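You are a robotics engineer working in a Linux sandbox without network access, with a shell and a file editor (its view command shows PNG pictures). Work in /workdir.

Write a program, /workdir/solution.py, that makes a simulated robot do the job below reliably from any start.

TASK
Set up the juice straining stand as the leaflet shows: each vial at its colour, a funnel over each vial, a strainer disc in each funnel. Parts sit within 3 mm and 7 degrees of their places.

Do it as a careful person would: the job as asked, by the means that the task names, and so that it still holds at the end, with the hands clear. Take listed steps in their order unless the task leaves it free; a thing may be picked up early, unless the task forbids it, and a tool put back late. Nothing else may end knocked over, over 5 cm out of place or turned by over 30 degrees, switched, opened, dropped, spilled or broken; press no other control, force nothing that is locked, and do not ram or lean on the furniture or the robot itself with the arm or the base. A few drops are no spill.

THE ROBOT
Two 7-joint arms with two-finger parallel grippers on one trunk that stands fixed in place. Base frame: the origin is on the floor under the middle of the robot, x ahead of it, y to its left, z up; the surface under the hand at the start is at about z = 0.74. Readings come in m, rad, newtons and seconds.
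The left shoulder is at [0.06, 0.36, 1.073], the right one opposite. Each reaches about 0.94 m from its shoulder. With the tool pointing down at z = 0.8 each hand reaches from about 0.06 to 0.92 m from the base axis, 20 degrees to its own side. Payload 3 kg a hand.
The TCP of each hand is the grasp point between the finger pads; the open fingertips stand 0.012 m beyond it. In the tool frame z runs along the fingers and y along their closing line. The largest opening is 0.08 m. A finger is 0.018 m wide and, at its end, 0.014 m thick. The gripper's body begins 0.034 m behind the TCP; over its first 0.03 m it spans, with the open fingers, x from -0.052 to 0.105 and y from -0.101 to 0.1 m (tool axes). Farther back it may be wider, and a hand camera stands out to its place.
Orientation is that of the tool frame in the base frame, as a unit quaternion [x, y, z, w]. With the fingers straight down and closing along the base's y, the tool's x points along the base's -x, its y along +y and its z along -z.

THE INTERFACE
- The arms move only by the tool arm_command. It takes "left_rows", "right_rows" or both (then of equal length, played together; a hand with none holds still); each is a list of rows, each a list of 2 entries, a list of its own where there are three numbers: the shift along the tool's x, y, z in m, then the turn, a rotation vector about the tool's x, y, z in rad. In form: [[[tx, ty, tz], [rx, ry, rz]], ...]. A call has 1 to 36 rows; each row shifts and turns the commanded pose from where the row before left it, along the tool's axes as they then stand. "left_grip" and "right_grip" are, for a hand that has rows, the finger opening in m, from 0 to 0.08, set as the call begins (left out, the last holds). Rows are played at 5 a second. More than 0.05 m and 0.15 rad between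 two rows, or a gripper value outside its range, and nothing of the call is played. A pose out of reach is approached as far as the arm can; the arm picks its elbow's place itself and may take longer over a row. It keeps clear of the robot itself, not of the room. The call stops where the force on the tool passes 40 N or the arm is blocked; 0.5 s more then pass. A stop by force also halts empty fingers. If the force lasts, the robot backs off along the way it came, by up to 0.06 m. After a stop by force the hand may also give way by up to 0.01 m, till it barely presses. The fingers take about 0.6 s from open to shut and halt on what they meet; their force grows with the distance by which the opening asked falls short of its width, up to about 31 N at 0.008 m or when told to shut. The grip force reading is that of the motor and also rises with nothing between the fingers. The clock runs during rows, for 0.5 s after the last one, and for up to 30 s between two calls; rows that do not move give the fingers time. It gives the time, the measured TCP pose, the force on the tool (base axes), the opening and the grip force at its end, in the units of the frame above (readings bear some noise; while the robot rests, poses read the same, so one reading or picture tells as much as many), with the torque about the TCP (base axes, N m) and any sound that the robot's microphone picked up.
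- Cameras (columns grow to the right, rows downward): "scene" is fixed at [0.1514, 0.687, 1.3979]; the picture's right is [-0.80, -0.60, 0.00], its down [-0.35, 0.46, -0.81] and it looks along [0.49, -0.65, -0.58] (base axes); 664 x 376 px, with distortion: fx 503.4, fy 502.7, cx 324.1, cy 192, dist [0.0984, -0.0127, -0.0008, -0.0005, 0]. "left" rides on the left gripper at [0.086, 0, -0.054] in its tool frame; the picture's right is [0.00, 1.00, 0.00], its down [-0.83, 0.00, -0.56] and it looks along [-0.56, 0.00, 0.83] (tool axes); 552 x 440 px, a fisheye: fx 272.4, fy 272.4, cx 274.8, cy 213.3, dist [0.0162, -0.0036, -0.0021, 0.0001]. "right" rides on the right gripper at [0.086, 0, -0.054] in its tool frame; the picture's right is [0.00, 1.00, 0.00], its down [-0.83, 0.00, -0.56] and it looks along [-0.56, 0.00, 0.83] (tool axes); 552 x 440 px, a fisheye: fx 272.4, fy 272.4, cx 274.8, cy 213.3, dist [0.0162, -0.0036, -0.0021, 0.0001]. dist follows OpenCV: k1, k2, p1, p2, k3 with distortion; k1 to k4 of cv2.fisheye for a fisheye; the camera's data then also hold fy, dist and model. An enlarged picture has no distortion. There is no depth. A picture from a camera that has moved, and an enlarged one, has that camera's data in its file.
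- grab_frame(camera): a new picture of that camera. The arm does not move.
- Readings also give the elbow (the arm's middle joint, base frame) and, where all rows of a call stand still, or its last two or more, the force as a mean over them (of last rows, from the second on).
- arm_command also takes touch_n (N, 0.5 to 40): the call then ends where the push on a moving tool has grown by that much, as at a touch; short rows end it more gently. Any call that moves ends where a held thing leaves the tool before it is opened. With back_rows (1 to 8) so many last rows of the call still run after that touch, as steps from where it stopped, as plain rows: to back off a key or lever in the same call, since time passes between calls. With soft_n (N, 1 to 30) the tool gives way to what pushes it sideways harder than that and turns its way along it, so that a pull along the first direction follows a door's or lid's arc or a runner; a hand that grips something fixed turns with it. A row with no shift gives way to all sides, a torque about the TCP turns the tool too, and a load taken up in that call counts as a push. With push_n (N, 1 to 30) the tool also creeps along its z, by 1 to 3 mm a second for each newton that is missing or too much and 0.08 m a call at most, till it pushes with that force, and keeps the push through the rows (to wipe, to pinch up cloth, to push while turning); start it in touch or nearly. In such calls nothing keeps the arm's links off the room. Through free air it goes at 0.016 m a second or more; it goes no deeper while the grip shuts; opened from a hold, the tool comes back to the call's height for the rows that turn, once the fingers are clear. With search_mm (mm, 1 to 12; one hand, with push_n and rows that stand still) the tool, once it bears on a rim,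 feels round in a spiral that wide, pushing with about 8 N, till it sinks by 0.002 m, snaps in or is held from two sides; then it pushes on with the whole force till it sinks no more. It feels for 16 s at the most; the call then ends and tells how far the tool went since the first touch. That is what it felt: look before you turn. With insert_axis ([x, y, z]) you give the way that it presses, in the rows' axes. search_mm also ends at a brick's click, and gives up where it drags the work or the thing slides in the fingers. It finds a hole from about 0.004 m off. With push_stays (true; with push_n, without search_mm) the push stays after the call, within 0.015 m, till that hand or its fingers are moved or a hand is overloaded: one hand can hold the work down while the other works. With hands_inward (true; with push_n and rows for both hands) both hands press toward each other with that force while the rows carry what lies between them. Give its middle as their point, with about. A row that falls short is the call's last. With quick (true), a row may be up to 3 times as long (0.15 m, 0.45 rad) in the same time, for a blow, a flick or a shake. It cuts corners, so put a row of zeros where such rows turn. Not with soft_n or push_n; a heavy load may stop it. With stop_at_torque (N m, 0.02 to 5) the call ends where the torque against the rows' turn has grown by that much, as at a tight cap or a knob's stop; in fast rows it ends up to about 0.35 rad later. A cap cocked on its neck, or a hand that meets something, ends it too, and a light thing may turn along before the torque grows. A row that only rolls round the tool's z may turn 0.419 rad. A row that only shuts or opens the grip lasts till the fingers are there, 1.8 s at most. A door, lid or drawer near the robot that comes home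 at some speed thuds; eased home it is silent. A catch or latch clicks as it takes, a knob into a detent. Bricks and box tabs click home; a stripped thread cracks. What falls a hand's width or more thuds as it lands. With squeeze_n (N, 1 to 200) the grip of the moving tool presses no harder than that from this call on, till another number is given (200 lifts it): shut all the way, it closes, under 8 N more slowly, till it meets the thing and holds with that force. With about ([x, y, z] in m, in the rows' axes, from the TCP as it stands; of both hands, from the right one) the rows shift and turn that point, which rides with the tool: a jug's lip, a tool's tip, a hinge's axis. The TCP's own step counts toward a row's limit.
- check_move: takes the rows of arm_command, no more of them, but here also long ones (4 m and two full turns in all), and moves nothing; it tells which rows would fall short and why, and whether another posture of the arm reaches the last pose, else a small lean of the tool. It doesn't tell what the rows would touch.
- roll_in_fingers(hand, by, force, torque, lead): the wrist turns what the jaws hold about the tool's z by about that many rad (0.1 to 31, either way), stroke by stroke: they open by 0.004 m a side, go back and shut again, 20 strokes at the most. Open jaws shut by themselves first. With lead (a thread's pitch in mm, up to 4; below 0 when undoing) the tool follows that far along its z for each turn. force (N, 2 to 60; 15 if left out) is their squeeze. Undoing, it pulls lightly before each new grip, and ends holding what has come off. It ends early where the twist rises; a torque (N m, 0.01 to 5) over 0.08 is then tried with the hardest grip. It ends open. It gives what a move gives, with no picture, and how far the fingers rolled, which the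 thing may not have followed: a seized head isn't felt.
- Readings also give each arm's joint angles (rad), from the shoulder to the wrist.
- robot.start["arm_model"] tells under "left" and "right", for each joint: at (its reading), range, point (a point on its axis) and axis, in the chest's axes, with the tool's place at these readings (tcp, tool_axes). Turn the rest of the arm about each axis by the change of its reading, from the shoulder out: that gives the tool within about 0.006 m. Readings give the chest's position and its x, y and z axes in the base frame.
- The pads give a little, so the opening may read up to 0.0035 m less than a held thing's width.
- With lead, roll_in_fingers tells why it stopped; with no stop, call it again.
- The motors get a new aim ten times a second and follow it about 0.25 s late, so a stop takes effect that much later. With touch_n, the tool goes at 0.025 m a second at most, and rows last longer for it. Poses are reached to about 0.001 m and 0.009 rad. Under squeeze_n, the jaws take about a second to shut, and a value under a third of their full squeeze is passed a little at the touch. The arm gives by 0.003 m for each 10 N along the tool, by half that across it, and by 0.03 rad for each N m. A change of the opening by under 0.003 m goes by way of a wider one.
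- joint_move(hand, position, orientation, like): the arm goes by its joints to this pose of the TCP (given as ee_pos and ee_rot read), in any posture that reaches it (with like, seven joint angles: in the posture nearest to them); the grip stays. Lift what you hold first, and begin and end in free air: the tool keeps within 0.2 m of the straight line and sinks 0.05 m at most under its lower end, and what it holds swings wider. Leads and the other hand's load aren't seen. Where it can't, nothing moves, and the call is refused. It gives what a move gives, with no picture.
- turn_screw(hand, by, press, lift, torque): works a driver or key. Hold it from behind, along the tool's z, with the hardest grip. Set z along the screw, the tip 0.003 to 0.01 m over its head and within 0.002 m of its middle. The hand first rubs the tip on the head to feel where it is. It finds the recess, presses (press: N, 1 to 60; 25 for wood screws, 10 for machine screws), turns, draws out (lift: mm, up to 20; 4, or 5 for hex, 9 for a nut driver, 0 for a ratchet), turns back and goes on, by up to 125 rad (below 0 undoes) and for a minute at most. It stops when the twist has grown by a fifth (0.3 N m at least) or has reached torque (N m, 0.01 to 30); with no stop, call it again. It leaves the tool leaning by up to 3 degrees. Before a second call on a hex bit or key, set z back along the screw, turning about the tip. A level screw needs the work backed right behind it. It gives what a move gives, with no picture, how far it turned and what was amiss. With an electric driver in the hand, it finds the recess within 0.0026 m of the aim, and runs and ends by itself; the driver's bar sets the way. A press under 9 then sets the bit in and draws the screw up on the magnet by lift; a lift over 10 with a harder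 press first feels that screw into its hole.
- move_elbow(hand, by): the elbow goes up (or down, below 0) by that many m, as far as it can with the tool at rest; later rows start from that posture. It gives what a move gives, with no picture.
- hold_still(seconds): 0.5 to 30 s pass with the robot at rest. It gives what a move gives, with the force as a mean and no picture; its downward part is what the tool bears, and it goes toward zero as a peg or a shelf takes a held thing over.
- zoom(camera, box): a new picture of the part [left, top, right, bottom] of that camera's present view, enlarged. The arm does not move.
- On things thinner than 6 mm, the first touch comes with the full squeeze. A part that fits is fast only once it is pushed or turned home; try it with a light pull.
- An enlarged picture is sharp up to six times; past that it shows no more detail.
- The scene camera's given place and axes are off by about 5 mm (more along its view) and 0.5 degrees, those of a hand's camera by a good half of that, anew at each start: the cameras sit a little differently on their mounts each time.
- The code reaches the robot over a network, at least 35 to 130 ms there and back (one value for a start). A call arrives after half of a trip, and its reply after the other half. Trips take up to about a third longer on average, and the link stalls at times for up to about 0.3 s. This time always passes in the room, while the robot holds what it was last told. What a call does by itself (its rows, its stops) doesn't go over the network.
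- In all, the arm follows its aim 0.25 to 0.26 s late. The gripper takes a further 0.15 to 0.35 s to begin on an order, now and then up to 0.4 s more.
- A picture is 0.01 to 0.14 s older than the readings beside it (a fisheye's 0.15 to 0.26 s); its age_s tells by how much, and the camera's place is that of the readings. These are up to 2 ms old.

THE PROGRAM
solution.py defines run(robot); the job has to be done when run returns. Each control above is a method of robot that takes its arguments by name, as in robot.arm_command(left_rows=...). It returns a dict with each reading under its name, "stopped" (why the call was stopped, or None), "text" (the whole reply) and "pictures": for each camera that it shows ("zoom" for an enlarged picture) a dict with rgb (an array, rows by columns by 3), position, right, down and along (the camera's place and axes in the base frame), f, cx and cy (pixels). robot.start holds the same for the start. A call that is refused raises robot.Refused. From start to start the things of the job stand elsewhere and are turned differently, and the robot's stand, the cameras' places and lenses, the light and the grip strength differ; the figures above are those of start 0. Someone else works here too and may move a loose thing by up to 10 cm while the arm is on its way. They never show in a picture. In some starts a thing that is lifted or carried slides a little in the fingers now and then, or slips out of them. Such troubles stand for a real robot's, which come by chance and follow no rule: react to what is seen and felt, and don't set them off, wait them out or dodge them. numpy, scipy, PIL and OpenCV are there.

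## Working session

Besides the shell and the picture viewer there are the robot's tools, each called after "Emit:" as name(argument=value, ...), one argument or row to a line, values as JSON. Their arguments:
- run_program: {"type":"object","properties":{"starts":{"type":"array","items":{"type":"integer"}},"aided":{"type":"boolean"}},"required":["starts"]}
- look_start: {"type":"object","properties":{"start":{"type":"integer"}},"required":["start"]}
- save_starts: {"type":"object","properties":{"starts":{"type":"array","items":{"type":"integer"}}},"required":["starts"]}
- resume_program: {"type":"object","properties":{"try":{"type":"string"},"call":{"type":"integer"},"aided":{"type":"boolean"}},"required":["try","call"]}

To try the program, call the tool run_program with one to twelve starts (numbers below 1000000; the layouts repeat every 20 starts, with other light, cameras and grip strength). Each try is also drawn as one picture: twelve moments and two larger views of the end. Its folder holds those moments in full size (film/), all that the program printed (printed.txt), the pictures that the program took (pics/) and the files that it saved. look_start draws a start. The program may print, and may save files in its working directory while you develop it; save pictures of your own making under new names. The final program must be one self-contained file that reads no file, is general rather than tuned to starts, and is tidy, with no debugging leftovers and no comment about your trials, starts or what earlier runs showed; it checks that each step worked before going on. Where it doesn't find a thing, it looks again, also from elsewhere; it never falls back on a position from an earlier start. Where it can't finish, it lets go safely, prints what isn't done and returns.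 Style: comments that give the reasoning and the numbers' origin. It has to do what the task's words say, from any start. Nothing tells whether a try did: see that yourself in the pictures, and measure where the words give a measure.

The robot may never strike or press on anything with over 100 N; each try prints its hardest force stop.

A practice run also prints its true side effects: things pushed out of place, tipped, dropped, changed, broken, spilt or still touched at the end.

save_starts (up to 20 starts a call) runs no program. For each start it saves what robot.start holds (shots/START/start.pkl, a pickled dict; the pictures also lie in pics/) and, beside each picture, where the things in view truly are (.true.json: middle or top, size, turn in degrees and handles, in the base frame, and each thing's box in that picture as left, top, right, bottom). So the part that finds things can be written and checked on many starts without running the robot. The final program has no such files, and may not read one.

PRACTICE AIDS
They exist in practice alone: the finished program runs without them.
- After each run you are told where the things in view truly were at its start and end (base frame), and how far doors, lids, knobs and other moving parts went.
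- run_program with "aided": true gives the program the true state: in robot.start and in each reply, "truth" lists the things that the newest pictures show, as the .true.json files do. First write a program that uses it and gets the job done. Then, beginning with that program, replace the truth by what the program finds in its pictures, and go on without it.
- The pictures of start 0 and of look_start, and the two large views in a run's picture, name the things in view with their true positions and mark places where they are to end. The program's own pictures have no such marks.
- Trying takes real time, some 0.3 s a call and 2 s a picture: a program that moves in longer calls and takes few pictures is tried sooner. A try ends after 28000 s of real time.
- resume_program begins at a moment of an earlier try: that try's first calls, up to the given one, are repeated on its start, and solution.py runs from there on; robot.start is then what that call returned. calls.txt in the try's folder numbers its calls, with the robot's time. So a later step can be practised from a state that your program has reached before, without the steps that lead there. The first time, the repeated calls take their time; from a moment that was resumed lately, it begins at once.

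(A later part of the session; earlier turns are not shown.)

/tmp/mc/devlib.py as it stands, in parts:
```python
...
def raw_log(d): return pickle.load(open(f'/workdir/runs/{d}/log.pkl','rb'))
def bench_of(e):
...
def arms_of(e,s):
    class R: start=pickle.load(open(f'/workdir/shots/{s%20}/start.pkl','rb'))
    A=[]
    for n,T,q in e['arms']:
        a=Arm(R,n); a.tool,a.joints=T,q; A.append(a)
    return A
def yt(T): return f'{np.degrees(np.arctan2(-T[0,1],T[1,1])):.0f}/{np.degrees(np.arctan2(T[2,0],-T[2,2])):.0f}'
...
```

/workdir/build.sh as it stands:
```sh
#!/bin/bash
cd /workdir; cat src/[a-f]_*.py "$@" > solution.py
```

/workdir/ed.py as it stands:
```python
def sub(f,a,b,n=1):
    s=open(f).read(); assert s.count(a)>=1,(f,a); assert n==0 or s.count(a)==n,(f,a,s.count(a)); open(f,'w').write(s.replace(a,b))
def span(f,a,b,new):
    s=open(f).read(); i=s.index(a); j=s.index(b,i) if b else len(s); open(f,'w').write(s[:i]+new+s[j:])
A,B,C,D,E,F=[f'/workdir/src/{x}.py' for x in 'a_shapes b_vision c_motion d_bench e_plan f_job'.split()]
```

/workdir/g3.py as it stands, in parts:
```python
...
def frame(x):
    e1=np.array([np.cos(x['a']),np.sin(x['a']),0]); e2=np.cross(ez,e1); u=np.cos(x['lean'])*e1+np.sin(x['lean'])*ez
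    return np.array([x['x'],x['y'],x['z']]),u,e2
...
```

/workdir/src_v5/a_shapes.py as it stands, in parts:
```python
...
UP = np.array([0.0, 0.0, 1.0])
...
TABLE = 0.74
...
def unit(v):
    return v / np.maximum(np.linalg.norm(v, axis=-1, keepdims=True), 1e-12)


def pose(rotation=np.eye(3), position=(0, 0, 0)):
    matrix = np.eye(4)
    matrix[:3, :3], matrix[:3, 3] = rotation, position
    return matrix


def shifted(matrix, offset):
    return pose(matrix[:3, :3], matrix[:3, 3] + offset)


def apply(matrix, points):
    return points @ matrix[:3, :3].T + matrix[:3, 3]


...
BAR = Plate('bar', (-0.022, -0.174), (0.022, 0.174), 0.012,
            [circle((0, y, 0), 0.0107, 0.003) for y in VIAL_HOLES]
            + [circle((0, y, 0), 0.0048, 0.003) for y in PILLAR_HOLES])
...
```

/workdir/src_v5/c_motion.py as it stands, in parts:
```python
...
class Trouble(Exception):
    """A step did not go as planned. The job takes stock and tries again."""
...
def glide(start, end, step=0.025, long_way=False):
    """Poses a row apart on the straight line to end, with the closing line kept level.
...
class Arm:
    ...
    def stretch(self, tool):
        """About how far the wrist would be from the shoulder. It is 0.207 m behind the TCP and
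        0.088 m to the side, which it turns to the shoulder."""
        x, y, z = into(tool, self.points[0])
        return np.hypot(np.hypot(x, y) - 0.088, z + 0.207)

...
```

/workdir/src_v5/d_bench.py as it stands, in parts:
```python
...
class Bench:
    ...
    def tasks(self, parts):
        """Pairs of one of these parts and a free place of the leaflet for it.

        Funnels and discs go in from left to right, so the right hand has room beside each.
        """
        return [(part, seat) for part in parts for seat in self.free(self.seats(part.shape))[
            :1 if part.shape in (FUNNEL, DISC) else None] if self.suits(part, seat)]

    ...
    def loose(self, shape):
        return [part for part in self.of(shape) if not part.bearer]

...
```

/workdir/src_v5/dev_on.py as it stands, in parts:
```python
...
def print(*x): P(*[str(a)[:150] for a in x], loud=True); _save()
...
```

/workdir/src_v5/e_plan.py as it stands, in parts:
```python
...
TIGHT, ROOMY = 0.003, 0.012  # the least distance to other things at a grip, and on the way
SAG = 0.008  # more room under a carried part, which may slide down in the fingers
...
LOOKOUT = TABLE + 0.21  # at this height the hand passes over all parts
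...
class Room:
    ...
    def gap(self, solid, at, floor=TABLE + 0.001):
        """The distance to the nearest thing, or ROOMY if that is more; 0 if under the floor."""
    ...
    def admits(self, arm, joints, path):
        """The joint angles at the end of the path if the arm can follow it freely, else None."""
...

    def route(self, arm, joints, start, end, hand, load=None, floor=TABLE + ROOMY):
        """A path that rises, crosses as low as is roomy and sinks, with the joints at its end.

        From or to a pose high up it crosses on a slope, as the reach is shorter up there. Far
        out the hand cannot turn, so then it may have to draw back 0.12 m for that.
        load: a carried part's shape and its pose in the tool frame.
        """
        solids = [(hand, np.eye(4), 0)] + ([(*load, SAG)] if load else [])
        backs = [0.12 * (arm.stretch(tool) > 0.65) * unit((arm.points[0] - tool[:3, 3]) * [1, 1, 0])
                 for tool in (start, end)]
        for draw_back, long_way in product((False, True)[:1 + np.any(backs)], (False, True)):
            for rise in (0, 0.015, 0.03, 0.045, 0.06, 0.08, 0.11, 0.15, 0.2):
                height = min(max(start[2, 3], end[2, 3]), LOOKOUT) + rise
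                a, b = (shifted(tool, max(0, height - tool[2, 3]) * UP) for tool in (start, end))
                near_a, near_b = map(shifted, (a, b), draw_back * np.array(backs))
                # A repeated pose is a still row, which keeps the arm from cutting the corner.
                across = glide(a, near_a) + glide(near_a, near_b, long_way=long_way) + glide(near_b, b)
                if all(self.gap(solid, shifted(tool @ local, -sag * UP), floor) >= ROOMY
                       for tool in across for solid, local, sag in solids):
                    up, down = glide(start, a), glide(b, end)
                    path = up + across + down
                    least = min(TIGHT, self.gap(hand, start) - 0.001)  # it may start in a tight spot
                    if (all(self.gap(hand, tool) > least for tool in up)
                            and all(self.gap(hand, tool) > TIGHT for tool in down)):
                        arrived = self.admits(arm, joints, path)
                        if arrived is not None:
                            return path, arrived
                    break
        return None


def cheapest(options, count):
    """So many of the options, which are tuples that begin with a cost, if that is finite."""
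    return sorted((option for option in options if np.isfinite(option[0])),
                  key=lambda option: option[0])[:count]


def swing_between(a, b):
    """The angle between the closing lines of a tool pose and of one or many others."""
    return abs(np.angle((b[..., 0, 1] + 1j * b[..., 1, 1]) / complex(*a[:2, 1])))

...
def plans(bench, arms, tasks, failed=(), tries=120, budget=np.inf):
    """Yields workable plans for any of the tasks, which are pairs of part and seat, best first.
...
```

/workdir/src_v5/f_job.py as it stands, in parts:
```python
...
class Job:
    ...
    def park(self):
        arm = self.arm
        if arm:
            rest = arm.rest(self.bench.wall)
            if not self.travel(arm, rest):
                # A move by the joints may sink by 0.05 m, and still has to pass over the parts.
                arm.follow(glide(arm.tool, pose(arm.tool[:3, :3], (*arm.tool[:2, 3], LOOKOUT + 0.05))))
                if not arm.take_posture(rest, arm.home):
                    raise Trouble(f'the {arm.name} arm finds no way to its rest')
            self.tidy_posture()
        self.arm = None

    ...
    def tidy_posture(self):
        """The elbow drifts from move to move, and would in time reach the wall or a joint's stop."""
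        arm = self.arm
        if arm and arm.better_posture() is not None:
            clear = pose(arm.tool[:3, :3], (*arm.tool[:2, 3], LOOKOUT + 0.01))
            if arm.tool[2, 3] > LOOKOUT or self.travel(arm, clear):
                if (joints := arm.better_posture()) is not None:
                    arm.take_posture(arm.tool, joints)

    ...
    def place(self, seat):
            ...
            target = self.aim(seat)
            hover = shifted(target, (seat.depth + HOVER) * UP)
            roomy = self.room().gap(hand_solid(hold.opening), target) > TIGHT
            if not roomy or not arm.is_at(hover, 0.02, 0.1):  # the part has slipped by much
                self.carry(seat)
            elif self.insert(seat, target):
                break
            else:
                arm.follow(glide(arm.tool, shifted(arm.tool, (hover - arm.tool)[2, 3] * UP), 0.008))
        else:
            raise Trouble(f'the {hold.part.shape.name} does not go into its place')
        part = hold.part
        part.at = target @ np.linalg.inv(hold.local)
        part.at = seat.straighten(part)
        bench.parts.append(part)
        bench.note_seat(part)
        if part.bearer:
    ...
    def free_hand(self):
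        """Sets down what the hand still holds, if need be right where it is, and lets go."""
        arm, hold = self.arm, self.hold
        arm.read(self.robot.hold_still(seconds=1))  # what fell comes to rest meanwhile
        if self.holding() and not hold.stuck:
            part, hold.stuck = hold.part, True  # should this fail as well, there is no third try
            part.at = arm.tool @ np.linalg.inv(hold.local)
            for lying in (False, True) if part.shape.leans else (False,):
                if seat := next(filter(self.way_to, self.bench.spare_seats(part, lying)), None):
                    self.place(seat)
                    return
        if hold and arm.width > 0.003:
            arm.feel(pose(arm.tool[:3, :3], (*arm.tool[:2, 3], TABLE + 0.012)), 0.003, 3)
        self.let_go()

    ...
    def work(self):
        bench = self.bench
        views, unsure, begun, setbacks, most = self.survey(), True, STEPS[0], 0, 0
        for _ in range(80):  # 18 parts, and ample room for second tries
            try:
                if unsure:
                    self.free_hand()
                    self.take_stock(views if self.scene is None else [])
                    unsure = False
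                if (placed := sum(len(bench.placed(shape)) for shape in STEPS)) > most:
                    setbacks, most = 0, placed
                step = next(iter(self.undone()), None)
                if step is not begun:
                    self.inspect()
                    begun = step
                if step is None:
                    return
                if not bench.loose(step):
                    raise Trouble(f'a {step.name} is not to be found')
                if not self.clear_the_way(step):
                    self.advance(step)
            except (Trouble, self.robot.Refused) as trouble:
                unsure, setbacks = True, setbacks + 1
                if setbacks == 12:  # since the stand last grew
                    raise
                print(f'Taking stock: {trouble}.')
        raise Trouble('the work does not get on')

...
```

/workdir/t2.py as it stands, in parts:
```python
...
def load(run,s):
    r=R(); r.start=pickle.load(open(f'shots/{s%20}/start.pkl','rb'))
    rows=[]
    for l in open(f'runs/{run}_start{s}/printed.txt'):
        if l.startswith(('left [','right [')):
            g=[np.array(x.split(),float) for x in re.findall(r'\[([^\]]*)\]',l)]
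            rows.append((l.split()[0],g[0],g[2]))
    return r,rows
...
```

```bash
cd /workdir; cat > e12.py <<'E'
from ed import *
span(E,"    def route(self","def cheapest",'''    def route(self, arm, joints, start, end, hand, load=None, floor=TABLE + ROOMY):
        """A path that rises, crosses as low as is roomy and sinks, with the joints at its end.

        From or to a pose high up it crosses on a slope, as the reach is shorter up there. Far
        out the hand cannot turn, so then it may have to draw back 0.12 m for that.
        load: a carried part's shape and its pose in the tool frame.
        """
        def roomy(tool):
            return self.gap(hand, tool, floor) >= ROOMY and (
                not load or self.gap(load[0], shifted(tool @ load[1], -SAG * UP), floor) >= ROOMY)

        backs = np.array([0.12 * unit((arm.points[0] - tool[:3, 3]) * [1, 1, 0])
                          * (arm.stretch(tool) > 0.65) for tool in (start, end)])
        least = min(TIGHT, self.gap(hand, start) - 0.001)  # it may start in a tight spot
        for draw_back, long_way in product((False, True)[:1 + backs.any()], (False, True)):
            for rise in (0, 0.015, 0.03, 0.045, 0.06, 0.08, 0.11, 0.15, 0.2):
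                height = min(max(start[2, 3], end[2, 3]), LOOKOUT) + rise
                a, b = (at_height(tool, max(height, tool[2, 3])) for tool in (start, end))
                c, d = map(shifted, (a, b), draw_back * backs)
                # A repeated pose is a still row, which keeps the arm from cutting the corner.
                across = glide(a, c) + glide(c, d, long_way=long_way) + glide(d, b)
                if not all(map(roomy, across)):
                    continue
                up, down = glide(start, a), glide(b, end)
                if (all(self.gap(hand, tool) > least for tool in up)
                        and all(self.gap(hand, tool) > TIGHT for tool in down)):
                    low = [low_way(start, [a] + across, roomy)] if load else []
                    for path in low + [up + across]:
                        if (arrived := self.admits(arm, joints, path + down)) is not None:
                            return path + down, arrived
                break
        return None


def low_way(start, across, roomy):
    """A path from start below this crossing, which begins 0.04 m up and rises only where it must.

    Parts stand within 0.04 m of the table's edge, and one that falls from high up bounces far.
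    """
    path, height = [start], start[2, 3] + 0.04
    for tool, ahead in zip(across, across[1:]):
        while height < tool[2, 3] and not all(roomy(at_height(near, height - SAG))
                                              for near in (tool, ahead)):
            height += 0.012
        path += glide(path[-1], at_height(tool, min(height, tool[2, 3])), 0.03)
    return path[1:] + glide(path[-1], across[-1])


''')
sub(A,'''def apply(matrix, points):''','''def at_height(matrix, z):
    return pose(matrix[:3, :3], (*matrix[:2, 3], z))


def apply(matrix, points):''')
sub(F,"glide(arm.tool, pose(arm.tool[:3, :3], (*arm.tool[:2, 3], LOOKOUT + 0.05)))","glide(arm.tool, at_height(arm.tool, LOOKOUT + 0.05))")
sub(F,"clear = pose(arm.tool[:3, :3], (*arm.tool[:2, 3], LOOKOUT + 0.01))","clear = at_height(arm.tool, LOOKOUT + 0.01)")
sub(F,"shifted(arm.tool, (hover - arm.tool)[2, 3] * UP)","at_height(arm.tool, hover[2, 3])")
sub(F,"pose(arm.tool[:3, :3], (*arm.tool[:2, 3], TABLE + 0.012))","at_height(arm.tool, TABLE + 0.012)")
sub(F,"""                    raise Trouble(f'a {step.name} is not to be found')""","""                    setbacks += 3  # each search has been all over the table
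                    raise Trouble(f'a {step.name} is not to be found')""")
sub(F,"if setbacks == 12:","if setbacks >= 12:")
E
python e12.py; ./build.sh; cat mc.py; export OMP_NUM_THREADS=1 OPENBLAS_NUM_THREADS=1
cat > t52.py <<'E'
from devlib import *
L=raw_log('017_start110'); e=L[52]; B=bench_of(e); A=arms_of(e,110)
P=next(plans(B,A,B.tasks(B.loose(BAR))))
for T in P.path[len(P.approach):]: print(T[:3,3].round(3),yt(T))
E
python t52.py
```

```text
from devlib import *
def arms_for(s,B,side):
    class R: start=pickle.load(open(f'/workdir/shots/{s%20}/start.pkl','rb'))
    A=[Arm(R,'left'),Arm(R,'right')]
    for a in A:
        T=a.rest(B.wall) if a.side!=side else pose(DOWNWARD,(max(B.base.middle[0]-.05,.42),B.base.middle[1]+.1*side,.95))
        a.joints=a.foresee(a.home,glide(a.home_tool,T,.05))[0]; a.tool=T
    return A
def scene(seed,shape):
    rng=np.random.default_rng(seed); s=int(rng.integers(20)); B,_=load_bench(s)
    for sh in STEPS[:STEPS.index(shape)+1]:
        n=NEEDED[sh] if sh is not shape else int(rng.integers(NEEDED[sh]))
        for _ in range(n):
            T=B.tasks(B.loose(sh)); T.sort(key=lambda t:-t[0].lean.round(0)); p,seat=T[0 if T[0][0].lean>.3 else rng.integers(len(T))]; p.at=seat.at; B.note_seat(p)
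    part=B.loose(shape)[0]; src=part.middle; dst=B.tasks([part])[0][1].at[:3,3]; B.parts.remove(part)
    for p in B.loose(BAR):
        if abs(into(B.base.at,p.middle)[0])<.125: p.at=B.base.at@pose(position=(-.14,0,-.009))
    while True:
        u=rng.uniform(0,1.3); P=src+min(u,1)*(dst-src)+rng.normal(0,.06,3)
        lean=rng.choice({VIAL:[90]*19+[180],PILLAR:[90],FUNNEL:[58]*5+[90]*4+[180],DISC:[104]}[shape])
        part.put(turn(rng.uniform(0,7)*UP)@turn([0,np.radians(lean),0]),P); part.at=shifted(part.at,(TABLE-part.cloud[:,2].min())*UP)
        if B.base.distance(np.r_[part.middle[:2],.75][None])[0]<-.005: part.at=shifted(part.at,.0212*UP)
        if min(t.distance(part.cloud).min() for t in B.things)>0 and part.cloud[:,0].min()>B.area[0][0]+.01: break
    B.parts.append(part)
    return s,B,part,arms_for(s,B,1 if shape in(VIAL,PILLAR) else -1)
def rescue(B,A,part):
    if P:=next(plans(B,A,B.tasks([part])),None): return 'direct',P
    for lying in (False,True):
        seats=list(stepping_stones(B,A,part,lying)) if can_be_picked(Room(B,B.without(part)),A,part) else []
        if P:=next(plans(B,A,[(part,x) for x in seats]),None): return ('lay' if lying else 'spare'),P
    if P:=next(pushes(B,A,part,[]),None): return 'push',P
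    return f'NONE seats {len(seats)}',None
if __name__=='__main__':
    shape=SH[sys.argv[1]]
    for seed in range(int(sys.argv[2]),int(sys.argv[3])):
        s,B,part,A=scene(seed,shape); t=time.time(); r,P=rescue(B,A,part)
        o='' if P is None else f'{P[0].name} {yt(P[2])} {(P[3]-P[2])[:2,3]}' if r=='push' else f'{P.arm.name} {yt(P.pick)}>{yt(P.path[-1])} g{P.gap*1e3:.0f}'
        print(seed,f'L{s}',len(B.placed(shape)),into(B.base.at,part.middle),th(part).split('lean')[1],r,o,f'{time.time()-t:.0f}s',flush=True)
[0.507 0.249 0.795] -89/0
[0.507 0.249 0.787] -89/0
[0.507 0.249 0.779] -89/0
[0.507 0.249 0.77 ] -89/0
[0.507 0.249 0.762] -89/0
[0.507 0.249 0.754] -89/0
[0.507 0.249 0.754] -89/0
[0.507 0.249 0.774] -89/0
[0.507 0.249 0.794] -89/0
[0.507 0.249 0.794] -89/0
[0.524 0.232 0.806] -90/0
[0.541 0.216 0.806] -90/0
[0.558 0.199 0.806] -90/0
[0.575 0.183 0.818] -90/0
[0.584 0.175 0.836] -90/0
[0.592 0.167 0.854] -90/0
[0.601 0.158 0.864] -90/0
[0.609 0.15  0.875] -90/0
[0.626 0.134 0.875] -90/0
[0.643 0.117 0.875] -90/0
[0.66  0.101 0.875] -90/0
[0.66  0.101 0.875] -90/0
[0.66  0.101 0.875] -90/0
```

```bash
cd /workdir; grep -n -B12 -A22 "no free way" runs/017_start101/dbg.txt | cut -c1-200; export OMP_NUM_THREADS=1 OPENBLAS_NUM_THREADS=1; cat t48.py; timeout 500 python t48.py 017_start100 017_start101 017_start103
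```

```text
156- 682.6   feel 3 (1.0 0.5 4.7) 3mr F [-0.4, 0.5, 1.3] w 0.0118 the force on the tool changed by as much as 
157- 686.5   centre sc 0.64 sh 0.16 part-seat (1.4 -0.4 -0.0) in base (1.6 55.0 78.5) moved (-1.4 1.9 0.2) base [0.409 0.    0.761]
158- 689.5 refit disc [0.409 0.057 0.862] lean 0 hd 40 (-1.8 1.4 -0.0) sc 0.47 sh 0.34 True [84] placed
159- 689.5 placed disc (-0.4 1.1 -0.0) view 84
160- 689.5 plan disc [ 0.328 -0.395  0.763] lean 0 hd 87 right gap 12 -0/30>0/30 to [ 0.408 -0.002  0.84 ] draw (0.0 0.0 0.0) 15s
161- 706.5   feel 6 (-0.7 -0.2 -0.5) 3mr F [-0.6, -0.2, -0.3] w 0.0248 
162- 713.9   held view 86 sc 0.45 slip (2.9 0.1 -0.9) [-0.3 -2.6 -0.1] w 0.012
163- 720.4   feel 4 (-2.6 1.0 0.6) 4mr F [0.2, -0.1, -0.2] w 0.012 
164- 728.3   feel 3 (-0.2 -1.4 7.2) 7mr F [-0.1, 0.7, 0.9] w 0.012 the force on the tool changed by as much as 
165- 729.8   feel 6 (-0.8 -1.0 6.7) 5mr F [-0.2, -0.2, -0.4] w 0.012 the force on the tool changed by as much as 
166- 746.9   spiral 
167- 749.1   held view 87 sc 0.50 slip (3.5 -0.1 -1.9) [ 0.1 -3.6  0.1] w 0.0121
168: 749.1 Taking stock: there is no free way for the disc.
169- 762.5   held view 88 sc 0.75 slip (-1.8 0.2 0.7) [ 0.5 -0.   0.4] w 0.0121
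170- 764.8   feel 4 (-0.2 -0.2 -0.6) 9mr F [-0.1, -0.1, 0.1] w 0.0121 
171- 770.1   feel 3 (0.0 1.3 14.5) 4mr F [0.7, -0.3, -0.4] w 0.0121 the force on the tool changed by as much as 
172- 773.1 placed disc (-0.1 0.7 0.0) view 89
173- 791.2 found; lack [] base [ 0.4084 -0.0001  0.761 ] rack True leaflet True real 1374
174- 796.5 plan disc [0.269 0.001 0.763] lean 0 hd 46 right gap 12 90/0>90/0 to [ 0.407 -0.     0.84 ] draw (0.0 0.0 0.0) 8s
175- 806.2   feel 6 (2.2 -3.2 -1.8) 10mr F [0.1, -1.0, -0.6] w 0.0249 
176- 811.5   held view 94 sc 0.68 slip (0.9 -0.0 -0.7) [ 0.  -1.3  0. ] w 0.0119
177- 814.4   feel 4 (-0.3 -0.7 0.8) 3mr F [0.3, -0.3, 0.1] w 0.0119 
178- 822.5   feel 3 (1.8 -1.2 5.2) 6mr F [-0.1, -0.4, 0.3] w 0.0119 the force on the tool changed by as much as 
179- 822.5   centre sc 0.35 sh 0.20 part-seat (0.0 0.0 -0.0) in base (0.2 -0.6 78.5) moved (0.0 0.0 0.0) base [ 0.4084 -0.0001  0.761 ]
180- 826.3 placed disc (0.6 -1.8 -0.0) view 96
181- 835.7   refused left [ 0.408 -0.058  0.93 ] 0/0
182- 835.7 plan disc [ 0.245 -0.307  0.763] lean 0 hd -41 left gap 12 -15/0>-15/0 to [ 0.408 -0.058  0.84 ] draw (0.0 0.0 0.0) 14s
183- 846.1 refit disc [ 0.246 -0.309  0.763] lean 0 hd -36 (0.8 -2.0 -0.0) sc 0.73 sh 1.00 True [97] 
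184- 850.0   feel 6 (1.3 0.4 -1.3) 6mr F [0.1, 0.0, 0.7] w 0.0245 
185- 856.3   held view 98 sc 0.66 slip (-0.2 0.0 0.1) [ 0.  -1.2  0. ] w 0.012
186- 859.0   feel 4 (-0.0 -0.7 -0.1) 3mr F [0.5, 0.3, 0.2] w 0.012 
187- 867.2   feel 3 (-0.1 -0.6 4.6) 8mr F [-0.5, 0.7, 0.5] w 0.012 the force on the tool changed by as much as 
188- 867.2 refit disc [ 0.409 -0.059  0.862] lean 0 hd 39 (1.5 -0.6 -0.0) sc 0.43 sh 0.18 True [99] placed
189- 871.1   centre sc 0.43 sh 0.18 part-seat (1.5 -0.6 -0.0) in base (1.1 -58.9 78.5) moved (-1.6 1.9 1.3) base [ 0.4084 -0.0001  0.761 ]
190- 874.1 refit disc [ 0.407 -0.057  0.862] lean 0 hd 39 (-2.2 0.9 -0.0) sc 0.61 sh 0.31 True [100] placed
from devlib import *
# final offsets from the last two (inspection) views
for d in sys.argv[1:]:
    L=raw_log(d); V=[view_of(e) for e in L[-2:]]; B=bench_of(L[-1]); B.refit(B.base,V); o=d[4:]
    for sh in (BAR,FUNNEL,DISC):
        o+=' '+sh.name[0]
        for p in sorted(B.of(sh),key=lambda p:-p.middle[1]):
            t=Thing(sh,p.at); fit(t,SETTLED,V,B.without(p)); x,y,_=into(B.base.at,t.middle)*1e3; y=min(y-VIAL_HOLES*1e3,key=abs); o+=f' {x:.1f},{y:.1f}'
    print(o,flush=True)
start100 b -0.3,-0.9 f -1.6,0.3 0.4,-0.9 -1.4,-1.0 -0.9,-0.4 -0.8,-0.9 d -2.3,0.3 -0.0,0.0 -2.5,-0.9 -2.2,-0.2 -1.5,-0.3
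start101 b -0.6,-1.2 f -1.5,-0.9 -0.3,-0.4 -0.4,-1.1 -1.3,-0.3 0.7,-0.5 d -1.6,-0.3 -0.4,0.7 -0.2,-2.1 -2.7,0.0 0.6,-0.5
start103 b 0.2,-0.8 f -0.3,0.3 -0.4,0.2 -0.7,0.1 -0.7,-1.4 -0.8,0.2 d -0.1,-0.2 -1.9,0.4 -2.1,0.7 -1.9,-1.1 -2.2,0.8
```

```bash
cd /workdir; export OMP_NUM_THREADS=1 OPENBLAS_NUM_THREADS=1; (python t25.py 0 1 2 3 4 5 6 7 8 9 > /tmp/d1.txt 2>&1 &) ; (python t25.py 10 11 12 13 14 15 16 17 18 19 > /tmp/d2.txt 2>&1 &); cat src/b_vision.py
```

```text
# ---------------------------------------------------------------------------------------------
# Pictures

# The hand camera's nominal pose in the tool frame, from the robot's description.
CAMERA = pose(turn([0, -0.5974, 0]) @ turn(np.pi / 2 * UP), (0.0862, 0, -0.0545))


class Mount:
    """How a hand camera truly sits, as a small shift and turn of the pose that is reported."""

    def __init__(self):
        self.error = np.eye(4)


class View:
    """One fisheye picture from a hand camera."""

    def __init__(self, picture, mount, opening):
        self.mount, self.rgb = mount, picture['rgb'].astype(np.float32)
        self.focus, self.bend = picture['f'], picture['dist']
        self.centre = np.array([picture['cx'], picture['cy']]) - 0.5  # given from a pixel's corner
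        axes = np.column_stack([picture[name] for name in ('right', 'down', 'along')])
        self.reported = pose(Rotation.from_matrix(axes).as_matrix(), picture['position'])
        self.tool = self.reported @ np.linalg.inv(CAMERA)
        self.hand = Thing(hand_solid(opening, whole=False), self.tool)
        self.smooth = cv2.GaussianBlur(self.rgb, (0, 0), 0.8)
        # Outside the lens's circle the picture is black; its border is no edge of a thing.
        black = cv2.morphologyEx((self.rgb.max(2) < 4).astype(np.uint8), cv2.MORPH_OPEN,
                                 np.ones((7, 7)))
        self.usable = cv2.erode(1 - black, np.ones((11, 11)), borderValue=0) > 0
        self.fine, self.coarse = self.edge_fields()

    @property
    def camera(self):
        return self.reported @ self.mount.error

    @property
    def eye(self):
        return self.camera[:3, 3]

    def edge_fields(self):
        """Per pixel a complex number: size = edge strength (0 to 1), angle = twice its normal's.

        Logarithms make it independent of the light. The strength is taken against the
        picture's median, which is its grain, or against 1 % contrast a pixel if that is more.
        In the second field each edge is thinned to its crest and spread again by 2 px, so a
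        rough guess finds it and a broad highlight counts no more than a faint outline.
        """
        dy, dx = np.gradient(cv2.GaussianBlur(np.log(self.rgb + 12), (0, 0), 1), axis=(0, 1))
        field = ((dx + 1j * dy) ** 2).sum(2).astype(np.complex64)
        size = np.abs(field)
        field /= size + max(9 * np.median(size[self.usable]), 3 * 0.01 ** 2)
        rows, columns = np.indices(size.shape, np.float32)
        normal, crest = np.exp(0.5j * np.angle(field)), self.usable.copy()
        for side in (normal, -normal):
            crest &= size >= cv2.remap(size, columns + side.real, rows + side.imag, cv2.INTER_LINEAR)
        spread = gaussian_filter(field * crest, 2) * 2 * np.sqrt(2 * np.pi, dtype=np.float32)
        return field, spread / np.maximum(np.abs(spread), 1)

    def project(self, points):
        local = into(self.camera, points)
        off_axis = np.hypot(local[..., 0], local[..., 1]) + 1e-12
        angle = np.arctan2(off_axis, local[..., 2])
        square, (k1, k2, k3, k4) = np.minimum(angle ** 2, 2), self.bend
        radius = angle * (1 + square * (k1 + square * (k2 + square * (k3 + square * k4))))
        return self.centre + local[..., :2] * (self.focus * radius / off_axis)[..., None]

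    def trace(self, points, tangents):
        """Pixels of outline points, and the outline's unit normals there as complex numbers."""
        pixels = self.project(points)
        along = unit(self.project(points + 1e-4 * tangents) - pixels)
        return pixels, 1j * (along[..., 0] + 1j * along[..., 1])

    def at(self, image, pixels):
        """The image's values at the nearest pixels; those outside get the border's."""
        index = np.rint(pixels).astype(int)
        return image[np.clip(index[..., 1], 0, image.shape[0] - 1),
                     np.clip(index[..., 0], 0, image.shape[1] - 1)]

    def sees(self, points, others=(), grow=0.001):
        seen = self.at(self.usable, self.project(points))
        for other in [self.hand, *others]:
            seen &= ~other.hides(points, self.eye, grow)
        return seen

    def free_mask(self, things):
        """The pixels that show neither the hand nor one of these things (every 4th is tested)."""
        rows, columns = self.usable.shape
        offset = (np.mgrid[2:rows:4, 2:columns:4][::-1].T - self.centre) / self.focus
        radius = np.linalg.norm(offset, axis=-1, keepdims=True)
        angle = radius / (1 + self.bend[0] * radius ** 2)
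        rays = np.concatenate([np.sin(angle) * unit(offset), np.cos(angle)], -1)
        far = apply(self.camera, 1.5 * rays.reshape(-1, 3))
        free = self.sees(far, things, 0.002).reshape(rays.shape[:2]).T.astype(np.uint8)
        return cv2.resize(free, (columns, rows), interpolation=cv2.INTER_NEAREST) > 0

    def off_outlines(self, things):
        """The pixels but those whose edges run along these things' outlines, within 3 px."""
        mask = self.usable.copy()
        if things:
            outlines = [self.visible_outline(thing, things)[:2] for thing in things]
            points, tangents = map(np.vstack, zip(*outlines))
            half = 0.008 if isinstance(things[0].shape, Plate) else 0.002  # to the next point
            strokes = np.rint(self.project(points[:, None] + tangents[:, None] * [[-half], [half]]))
            normals = self.trace(points, tangents)[1]
            sector = np.rint(np.angle(self.coarse) * 6 / np.pi) % 12  # of 15 degrees in direction
            sector[np.abs(self.coarse) < 0.15] = -1
            for i in range(12):
                along = (normals ** 2 * np.exp(-1j * i * np.pi / 6)).real > 0.7  # within 23 degrees
                near = cv2.polylines(np.zeros(mask.shape, np.uint8),
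                                     list(strokes[along].astype(np.int32)), False, 1, 7)
                mask &= (near == 0) | (sector != i)
        return mask

    def unexplained(self, things):
        """The pixels whose edges are none of these things'.

        A part may lie on a plate, so a plate explains only the edges that run along its own.
        """
        plates = [thing for thing in things if thing.shape in (BASE, BAR, RACK)]
        rest = [thing for thing in things if thing not in plates]
        rest += [Thing(LETTERS, plate.at) for plate in plates if plate.shape is BASE]
        return self.free_mask(rest) & self.off_outlines(plates)

    def ignoring(self, thing):
        """A copy without the edges of a thing in the background."""
        view = copy(self)
        view.fine = self.fine * self.off_outlines([thing])
        return view

    def sharpness(self, points):
        """The weight of this view: things beyond 0.3 m are small in it, and so are vague."""
        return np.minimum(1, 0.3 / np.linalg.norm(points - self.eye, axis=-1)) ** 2

    def edges(self, pixels, normals, reach):
        """Signed distance from each pixel to the best edge along its normal, and its quality."""
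        steps = np.arange(-reach - 1, reach + 1.1, 0.5)
        spots = (pixels[:, 0] + 1j * pixels[:, 1])[:, None] + steps * normals[:, None]
        profile = sum(cv2.remap(self.smooth, (spots + side).real.astype(np.float32),
                                (spots + side).imag.astype(np.float32), cv2.INTER_CUBIC)
                      for side in (-1j * normals[:, None], 0, 1j * normals[:, None]))
        slope = np.linalg.norm(profile[:, 2:] - profile[:, :-2], axis=2)
        before, here, after = slope[:, :-2], slope[:, 1:-1], slope[:, 2:]
        steps, spots = steps[2:-2], spots[:, 2:-2]
        field = self.at(self.fine, np.stack([spots.real, spots.imag], -1))
        quality = np.maximum((field * np.conj(normals[:, None]) ** 2).real, 0)
        quality *= (here >= before) & (here > after)
        best = (quality * np.exp(-(steps / reach) ** 2)).argmax(1)
        pick = np.arange(len(pixels)), best
        a, b, c = before[pick], here[pick], after[pick]
        between = 0.25 * (a - c) / np.minimum(a - 2 * b + c, -1e-6)  # the parabola's vertex
        return steps[best] + np.clip(between, -0.25, 0.25), quality[pick]

    def support(self, points, tangents):
        """For each outline point, the quality of an edge that runs within about 1.3 px of it."""
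        miss, quality = self.edges(*self.trace(points, tangents), 2)
        return quality * np.exp(-(miss / 1.3) ** 4)

    def in_front(self, thing, others):
        """Those of the others that are near the line of sight to the thing."""
        def ball(one):
            offset = apply(one.at, one.shape.ball) - self.eye
            ratio = one.shape.ball_radius / np.linalg.norm(offset)
            return unit(offset), np.arcsin(ratio) if ratio < 1 else np.pi

        direction, spread = ball(thing)
        return [other for other, (way, angle) in zip(others, map(ball, others))
                if other is not thing and way @ direction > np.cos(min(spread + angle, np.pi))]

    def visible_outline(self, thing, others):
        points, tangents = thing.outline(self.eye)
        seen = self.sees(points, self.in_front(thing, others), 0.0)
        return points[seen], tangents[seen], seen.mean()


# ---------------------------------------------------------------------------------------------
# Fitting outlines to edges

def freedom(shift, angle, axes=np.eye(3)):
    """How far a thing may plausibly be from its guess, along and about axes (as information)."""
    both = np.kron(np.eye(2), axes)
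    return both @ np.diag(1 / np.r_[shift, angle] ** 2) @ both.T


STANDING = freedom((0.02, 0.02, 2e-5), (1e-4, 1e-4, 0.2))  # upright on a known level
SETTLED = freedom((0.003, 0.003, 2e-5), (1e-4, 1e-4, 0.02))  # the same, but seen before
RESTING = freedom((0.01, 0.01, 2e-5), (0.02, 0.02, 0.2))  # lying as it was seen to lie
LOOSE = freedom((0.02, 0.02, 0.004), (0.3, 0.3, 0.3))
MOUNT_PLAY = freedom((0.002,) * 3, (0.005,) * 3)  # as the robot's description gives it


def fit(thing, play, views, others=(), reaches=(7, 5, 3, 2, 2), mount=None):
    """Moves the thing, and the camera on its mount if one is given, till its outline meets edges.

    Gauss-Newton on the distances in pixels, once for each reach of the search for edges.
    """
    prior, moved = block_diag(play, MOUNT_PLAY), np.zeros(12)
    for reach in reaches:
        slopes, misses, weights = [np.zeros((0, 12))], [np.zeros(0)], [np.zeros(0)]
        for view in views:
            points, tangents, _ = view.visible_outline(thing, others)
            if len(points) < 4:
                continue
            pixels, normals = view.trace(points, tangents)
            miss, quality = view.edges(pixels, normals, reach)
            moves = (view.project(points[:, None] + 1e-5 * np.eye(3)) - pixels[:, None]) / 1e-5
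            gain = moves[..., 0] * normals.real[:, None] + moves[..., 1] * normals.imag[:, None]
            axes = view.camera[:3, :3] * (view.mount is mount)
            slopes.append(np.c_[gain, np.cross(points - thing.middle, gain),
                                -gain @ axes, -np.cross(points - view.eye, gain) @ axes])
            misses.append(miss)
            weights.append(quality ** 2)
        slope, miss, weight = np.vstack(slopes), np.concatenate(misses), np.concatenate(weights)
        step = np.zeros(12)
        for spread in (reach / 2, reach / 3, reach / 4, reach / 4):  # wrong edges fade out
            weighted = slope.T * (weight / (1 + ((miss - slope @ step) / spread) ** 2))
            step = np.linalg.solve(weighted @ slope + prior, weighted @ miss - prior @ moved)
        moved += step
        thing.put(turn(step[3:6]) @ thing.at[:3, :3], thing.middle + step[:3])
        if mount:
            mount.error = mount.error @ pose(turn(step[9:]), step[6:9])


def match(thing, views, others=()):
    """How well the outline lies on edges (0 to 1), and the largest share of it that one view sees."""
    total, count, share = 0.0, 1e-9, 0.0
    for view in views:
        points, tangents, seen = view.visible_outline(thing, others)
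        if len(points) < 4:
            continue
        weight = view.sharpness(thing.middle)
        total += weight * view.support(points, tangents).sum()
        count += weight * len(points)
        share = max(share, seen)
    return total / count, share


def best_views(thing, views, others=(), count=5):
    """The views that show most of the thing, and from nearest."""
    worth = [view.visible_outline(thing, others)[2] / np.linalg.norm(thing.middle - view.eye)
             for view in views]
    return [views[i] for i in np.argsort(worth)[::-1][:count] if worth[i] > 0]


def colours(points, view, others):
    return view.at(view.smooth, view.project(points[view.sees(points, others, 0.0)]))


def tint(points, views, others):
    """The middling colour at these points as a complex number: angle = hue, size = saturation."""
    seen = np.vstack([np.zeros((0, 3))] + [colours(points, view, others) for view in views])
    if not len(seen):
        return 0j
    shares = seen / (seen.sum(1, keepdims=True) + 1)
    tints = shares @ np.exp(2j * np.pi / 3 * np.arange(3))
    return complex(np.median(tints.real), np.median(tints.imag))


def tint_of(vial, views, others):
    flank = apply(vial.at, np.linspace(0.016, 0.05, 12)[:, None] * UP)
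    return tint(flank, best_views(vial, views, others), others)


def openness(vial, views, others):
    """How much the vial's top looks like an open end; 0 if it is in doubt or not to be seen.

    Just past its near rim one sees deepest into an open end: there it is under 0.4 times as
    bright as the flank, and darker than at the far rim. A closed end is brighter than the flank
    if it faces up; sideways it is shaded, but 1.2 times as bright at its upper rim as at its lower.
    """
    body = vial.cloud[np.abs(VIAL.cloud[:, 2] - VIAL.middle[2]) < 0.02]
    outward = np.cross(vial.axis, np.cross(body - vial.middle, vial.axis))
    top, evidence = apply(vial.at, VIAL.height * UP), []
    for view in views:
        sight = unit(view.eye - top)
        across = unit(np.cross(vial.axis, sight))
        strip = top + np.linspace(-0.005, 0.005, 7)[:, None] * across
        step = 0.006 * np.cross(across, vial.axis)
        seen = [colours(points, view, others).max(1)
                for points in (strip + step, strip - step, body[outward @ sight > 0])]
        if sight @ vial.axis > 0.3 and min(map(len, seen)) > 4:
            near, far, flank = map(np.median, seen)
            evidence.append(0.4 + 0.4 * max(vial.axis[2], 0) - near / flank
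                            + np.sin(vial.lean) * (1.1 - near / far))
    return np.median(evidence) if evidence else 0.0


def pin_evidence(pillar, views, others):
    """Adds up the edges along the pin's outline, less the 0.25 that any spot has by chance."""
    total = 0.0
    for view in views:
        points, tangents, _ = view.visible_outline(pillar, others)
        pin = into(pillar.at, points)[:, 2] > SHOULDER + 0.002
        if pin.sum() >= 4:
            support = view.support(points[pin], tangents[pin])
            total += view.sharpness(pillar.middle) * (support - 0.25).sum()
    return total


def tell_ends(part, views, others):
    """A vial or a pillar matches about as well the wrong way round. This turns it the right way."""
    if part.shape in (VIAL, PILLAR):
        evidence = openness if part.shape is VIAL else pin_evidence
        views, body = best_views(part, views, others), part.shape.cylinders[0][2]
        flipped = Thing(part.shape, part.at @ pose(DOWNWARD, body * UP))
        if evidence(flipped, views, others) > evidence(part, views, others):
            part.at = flipped.at


# ---------------------------------------------------------------------------------------------
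# Searching

def plane_grid(low, high, z, step):
    x, y = np.meshgrid(np.arange(low[0], high[0], step), np.arange(low[1], high[1], step),
                       indexing='ij')
    return np.stack([x, y, np.full_like(x, z)], -1)


def directions(shape, leans):
    """Axes at these leans (degrees), so dense that the part's ends lie 6 mm apart."""
    axes = []
    for lean in np.radians(leans):
        count = max(1, round(np.pi * shape.height * np.sin(lean) / 0.006))
        headings = turn(np.arange(count)[:, None] * 2 * np.pi / count * UP)
        axes.append(headings @ turn([0, lean, 0]) @ UP)
    return np.vstack(axes)


class Search:
    """Guesses where things are from the edges that no known thing explains, and tests the guesses."""

    CUBE = 0.03  # within a cube this size an outline looks the same and only shifts in the picture

    def __init__(self, views, known):
        self.views, self.known = views, known
        self.masks = {view: view.unexplained(known) for view in views}

    def plates(self, shape, z, low, high, yaws):
        """Guesses for a level plate at height z within the box, by correlating edge fields."""
        step, half = 0.0025, 76  # the template spans +-0.19 m, the base's half diagonal
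        grid = plane_grid(np.array(low) - half * step, np.array(high) + half * step, z, step)
        field, cover = 0, 0.3  # starting above 0 plays down what is seen only from far off
        for view, mask in self.masks.items():
            pixels = view.project(grid)
            weight, edge = view.at(mask, pixels) * view.sharpness(grid), view.at(view.coarse, pixels)
            # A gradient in the picture becomes one in the plane by the chain rule.
            normal = np.sqrt(edge)
            along_x, along_y = (slope[..., 0] * normal.real + slope[..., 1] * normal.imag
                                for slope in np.gradient(pixels, axis=(0, 1)))
            field = field + weight * np.abs(edge) * np.exp(2j * np.arctan2(along_y, along_x))
            cover = cover + weight
        field = gaussian_filter(field / cover, 0.8)
        field, peaks = np.dstack([field.real, field.imag]).astype(np.float32), []
        for yaw in np.radians(yaws):
            rotation = turn(yaw * UP)
            cells = np.rint(shape.face[:, :3] @ rotation.T / step).astype(int) + half
            angle = 2 * (np.arctan2(shape.face[:, 4], shape.face[:, 3]) + yaw + np.pi / 2)
            template = np.zeros((2 * half + 1, 2 * half + 1, 2), np.float32)
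            template[cells[:, 0], cells[:, 1]] = np.c_[np.cos(angle), np.sin(angle)]
            _, score, _, (j, i) = cv2.minMaxLoc(cv2.matchTemplate(field, template, cv2.TM_CCORR))
            peaks.append((score, pose(rotation, grid[i + half, j + half])))
        return [Thing(shape, at) for _, at in sorted(peaks, key=lambda peak: -peak[0])[:4]]

    def leaflets(self, low, high):
        """Tries the leaflet's outline all over the box, turned by up to 28 degrees from the robot."""
        places = plane_grid(low, high, TABLE + 0.003, 0.01).reshape(-1, 3)
        views = best_views(Thing(LEAFLET, pose(LEAFLET_LEAN, places.mean(0))), self.views, self.known)
        fields = [gaussian_filter(view.coarse * self.masks[view], 3) for view in views]  # 1 cm steps
        rows, peaks = LEAFLET.face[::3], []
        for yaw in np.radians(np.arange(-28, 29, 4)):
            rotation = turn(yaw * UP) @ LEAFLET_LEAN
            points, score = places[:, None] + rows[:, :3] @ rotation.T, 0
            for view, field in zip(views, fields):
                pixels, normals = view.trace(points, rows[:, 3:] @ rotation.T)
                score = score + (view.at(field, pixels) * np.conj(normals) ** 2).real.sum(1)
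            peaks += [(score[i], pose(rotation, places[i])) for i in np.argsort(-score)[:3]]
        return [Thing(LEAFLET, at) for _, at in sorted(peaks, key=lambda peak: -peak[0])[:6]]

    def busy(self, centres):
        """Those of the cubes that show edges, busiest first, each with its four best views."""
        probes = self.CUBE * np.random.default_rng(0).uniform(-0.8, 0.8, (200, 3)) * (1, 1, 0.5)
        seen, busy, weights = [], [], []
        for view, mask in self.masks.items():
            pixels = view.project(centres[:, None] + probes)
            free = view.at(mask, pixels)
            edges = view.at(view.coarse, pixels) * free
            seen.append(free.mean(1))
            # Edges that all run one way, like the table's, cancel in the second term.
            busy.append(np.abs(edges).mean(1) - 0.7 * np.abs(edges.mean(1)))
            weights.append(view.sharpness(centres))
        ranked = []
        for centre, share, edgy, weight in zip(centres, *map(np.transpose, (seen, busy, weights))):
            best = [i for i in np.argsort(-weight * share)[:4] if share[i] > 0.2]
            # What is really in the cube shows in every view; edges before or behind it do not.
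            interest = (edgy[best].sum() / (share[best].sum() + 0.5)
                        + min(edgy[best] / share[best], default=0)) / 2
            if interest > 0.05:  # bare table stays under this
                ranked.append((interest, centre, [self.views[i] for i in best]))
        return [entry[1:] for entry in sorted(ranked, key=lambda entry: -entry[0])]

    def scores(self, shape, middles, axes, cells, views):
        """How well the outline lies on edges, for each pose (rows) moved to each cell (columns)."""
        total, cover = 0, 30.0  # so that a few outline points cannot score well alone
        for view in views:
            mask, weight = self.masks[view], view.sharpness(middles[0])
            pixels, normals = view.trace(*shape.sketch(middles, axes, view.eye))
            pixels = np.clip(np.rint(pixels), 0, np.array(mask.shape[::-1]) - 1).astype(int)
            shifts = view.project(middles[0] + cells) - view.project(middles[0])
            # The edges are spread by 2 px, so shifts that close together share a look-up.
            stride = np.array([1, mask.shape[1]])
            shifts, cell = np.unique(2 * np.rint(shifts / 2).astype(int) @ stride,
                                     return_inverse=True)
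            spots = (pixels @ stride)[:, None] + shifts[:, None]
            free = mask.take(spots, mode='clip')
            edges = view.coarse.take(spots, mode='clip') * free
            along = edges @ np.conj(normals[..., None]).astype(np.complex64) ** 2
            total += weight * along[:, cell, 0].real
            cover += weight * free.sum(2)[:, cell]
        return total / cover

    def rounds(self, shape, cubes, count, leans=None):
        """So many guesses for a round part in these cubes, without near twins.

        With leans the part rests on the table; without, it may lie any way and at any height.
        """
        steps = np.arange(-self.CUBE / 2, self.CUBE / 2, 0.0025)
        cells = np.array(list(product(steps, steps, [0] if leans else steps[1::2])))
        axes = directions(shape, leans or np.linspace(0, 180, round(shape.height / 0.0038) + 1))
        upward = np.c_[np.hypot(axes[:, 0], axes[:, 1]), np.zeros(len(axes)), axes[:, 2]]
        heights = TABLE - ((shape.cloud - shape.middle) @ upward.T).min(0)
        peaks = []
        for (centre, views), first in product(cubes, range(0, len(axes), 100)):
            some = axes[first:first + 100]
            middles = np.tile(centre, (len(some), 1))
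            if leans:
                middles[:, 2] = heights[first:first + 100]
            scores = self.scores(shape, middles, some, cells, views)
            peaks += zip(scores.max(1), middles + cells[scores.argmax(1)], some)
        kept = []
        for score, middle, axis in sorted(peaks, key=lambda peak: -peak[0])[:100 * count]:
            if score < 0.1 or len(kept) == count:
                break
            near = [(np.linalg.norm(middle - other.middle), axis @ other.axis) for other in kept]
            if (not any(apart < 0.007 and cosine > 0.92 for apart, cosine in near)
                    and sum(apart < 0.03 for apart, _ in near) < 8):  # one spot must not take all
                guess = Thing(shape).put(turn(turn_between(UP, axis)), middle)
                if guess.can_rest(self.known, 0.008):
                    kept.append(guess)
        return kept

    def rate(self, thing, views):
        """Like match, but on unexplained edges alone, and less if too little of it is in sight."""
        enough = 0.3 if thing.shape is LEAFLET else 0.6  # the leaflet never fits into one picture
        total = count = whole = 1e-9
        for view in views:
            points, tangents, share = view.visible_outline(thing, self.known)
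            if len(points) >= 4:
                free = view.at(self.masks[view], view.project(points))
                weight = view.sharpness(thing.middle)
                total += weight * view.support(points, tangents) @ free
                count += weight * free.sum()
                whole += weight * len(points) / share
        return total / max(count, enough * whole, 1) * thing.can_rest(self.known, 0.004)

    def refine(self, guess, play):
        views = best_views(guess, self.views, self.known)
        fit(guess, play, views[:3], self.known, (6, 5, 4, 3))
        if self.rate(guess, views) > 0.25:
            fit(guess, play, views, self.known, (3, 2, 2))
        return self.rate(guess, views)

    def polish(self, thing, score):
        """Fits it again from guesses strewn some 4 mm round it, and keeps the best with its match.

        One fit alone may lock on to a highlight or a shadow that runs beside the true edge.
        """
        chance = np.random.default_rng(0)
        arms = np.linalg.norm(np.cross((thing.shape.cloud - thing.shape.middle)[:, None], np.eye(3)),
                              axis=2).max(0)
        for _ in range(12):
            guess = Thing(thing.shape).put(thing.at[:3, :3] @ turn(chance.normal(0, 0.005 / arms)),
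                                           thing.middle + chance.normal(0, 0.004, 3))
            if (better := self.refine(guess, LOOSE)) > score:
                score, thing.at = better, guess.at
        return score

    def best(self, guesses, play, count=1):
        """Up to so many of the guesses, refined and from different spots, with their matches."""
        kept = []
        for guess, score in sorted(((guess, self.refine(guess, play)) for guess in guesses),
                                   key=lambda pair: -pair[1]):
            if len(kept) < count and score > 0.2 and all(
                    np.linalg.norm(guess.middle - other.middle) > 0.025 for other, _ in kept):
                kept.append((guess, self.polish(guess, score) if play is LOOSE else score))
        return sorted(kept, key=lambda pair: -pair[1])
```

```bash
cd /workdir; awk 'length>100{print FILENAME":"FNR": "length": "$0}' src/[a-f]_*.py; python -m pyflakes solution.py 2>&1 | head; cat /tmp/d1.txt /tmp/d2.txt
```

```text
src/a_shapes.py:335: 101:         """A part found within 4 mm of the table rests on it, upright if within 5 degrees of that."""
src/b_vision.py:58: 101:             crest &= size >= cv2.remap(size, columns + side.real, rows + side.imag, cv2.INTER_LINEAR)
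src/b_vision.py:227: 102:     """How well the outline lies on edges (0 to 1), and the largest share of it that one view sees."""
src/b_vision.py:332: 102:     """Guesses where things are from the edges that no known thing explains, and tests the guesses."""
src/b_vision.py:347: 101:             weight, edge = view.at(mask, pixels) * view.sharpness(grid), view.at(view.coarse, pixels)
src/b_vision.py:367: 102:         """Tries the leaflet's outline all over the box, turned by up to 28 degrees from the robot."""
src/b_vision.py:369: 102:         views = best_views(Thing(LEAFLET, pose(LEAFLET_LEAN, places.mean(0))), self.views, self.known)
src/b_vision.py:370: 101:         fields = [gaussian_filter(view.coarse * self.masks[view], 3) for view in views]  # 1 cm steps
src/b_vision.py:480: 101:         arms = np.linalg.norm(np.cross((thing.shape.cloud - thing.shape.middle)[:, None], np.eye(3)),
src/c_motion.py:155: 101:         """The usual joint angles for this pose if the elbow has wandered 3 cm from them, or None."""
src/d_bench.py:85: 101:         """The leaflet's places for this shape, from left to right, as far as their bearers stand."""
src/d_bench.py:106: 101:         """Free places where the part can wait, out of the stand's way; near and roomy ones first."""
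src/d_bench.py:110: 101:         # From 0.125 m beside the row of holes, the hand's body (0.102 m) clears what stands in them.
src/d_bench.py:126: 106:         costs = [distance(seat.at, part.at) for seat in seats] - 4 * np.minimum(gaps, 0.05 + 0.05 * lying)
src/d_bench.py:137: 101:         """A copy with the part, all parts of earlier steps in their places, and the other others."""
src/d_bench.py:192: 101:         """Measures the thing anew. Returns whether it is there, or None if the views cannot tell."""
src/d_bench.py:276: 102:             for seat in self.free(self.seats(shape) + (self.rack_seats() if shape is FUNNEL else [])):
src/e_plan.py:52: 103:         return 3 * ((ROOMY - gap) / (ROOMY - TIGHT)) ** 2 + (tilt / 45) ** 2 if gap > TIGHT else np.inf
src/e_plan.py:136: 103:         return hand_solid(self.opening).distance(into(self.local, self.part.shape.cloud)).min() > TIGHT
src/e_plan.py:150: 101:         """The path from start to a pose above the seat, by the best delivery that works, or None."""
src/e_plan.py:152: 101:         for _, place in cheapest([(cost + 0.2 * swing_between(start, tool) + strain(arm, tool), tool)
src/e_plan.py:171: 101:     return sum(distance(tool, other) < 0.02 and angle_between(tool, other) < 0.4 for other in others)
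src/e_plan.py:235: 104:         if np.sin(part.lean) < np.sin(LYING):  # it may stand in a hole, so only what is overhead counts
src/e_plan.py:276: 103:         picks, key = known[hold] and hold.fits() and known[hold], (seat, hold.local.round(4).tobytes())
src/e_plan.py:324: 101:     """By how far the part's good grips are out of easy reach, plus 0.02 m if the hand lacks room."""
src/e_plan.py:383: 102:     It goes straight only if pushed at its middle, along or across its length; other pushes cost more.
src/f_job.py:57: 101:         """The elbow drifts from move to move, and would in time reach the wall or a joint's stop."""
src/f_job.py:213: 101:         """Pushes a part to where the hand has room, and finds it again. False if there is no way."""
src/f_job.py:215: 102:         for arm, approach, start, end in islice(pushes(self.bench, self.arms, part, self.failed), 12):
src/f_job.py:318: 101:         above, below = shifted(target, (seat.depth + 2 * play) * UP), shifted(target, -2 * play * UP)
src/f_job.py:345: 101:             arm.settle(shifted(arm.tool, offset + 0.0007 * UP))  # just off its seat, to slide freely
src/f_job.py:411: 101:         """Moves aside a part of a later step that the stand would hem in; False if there is none."""
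python3.13: No module named pyflakes
```

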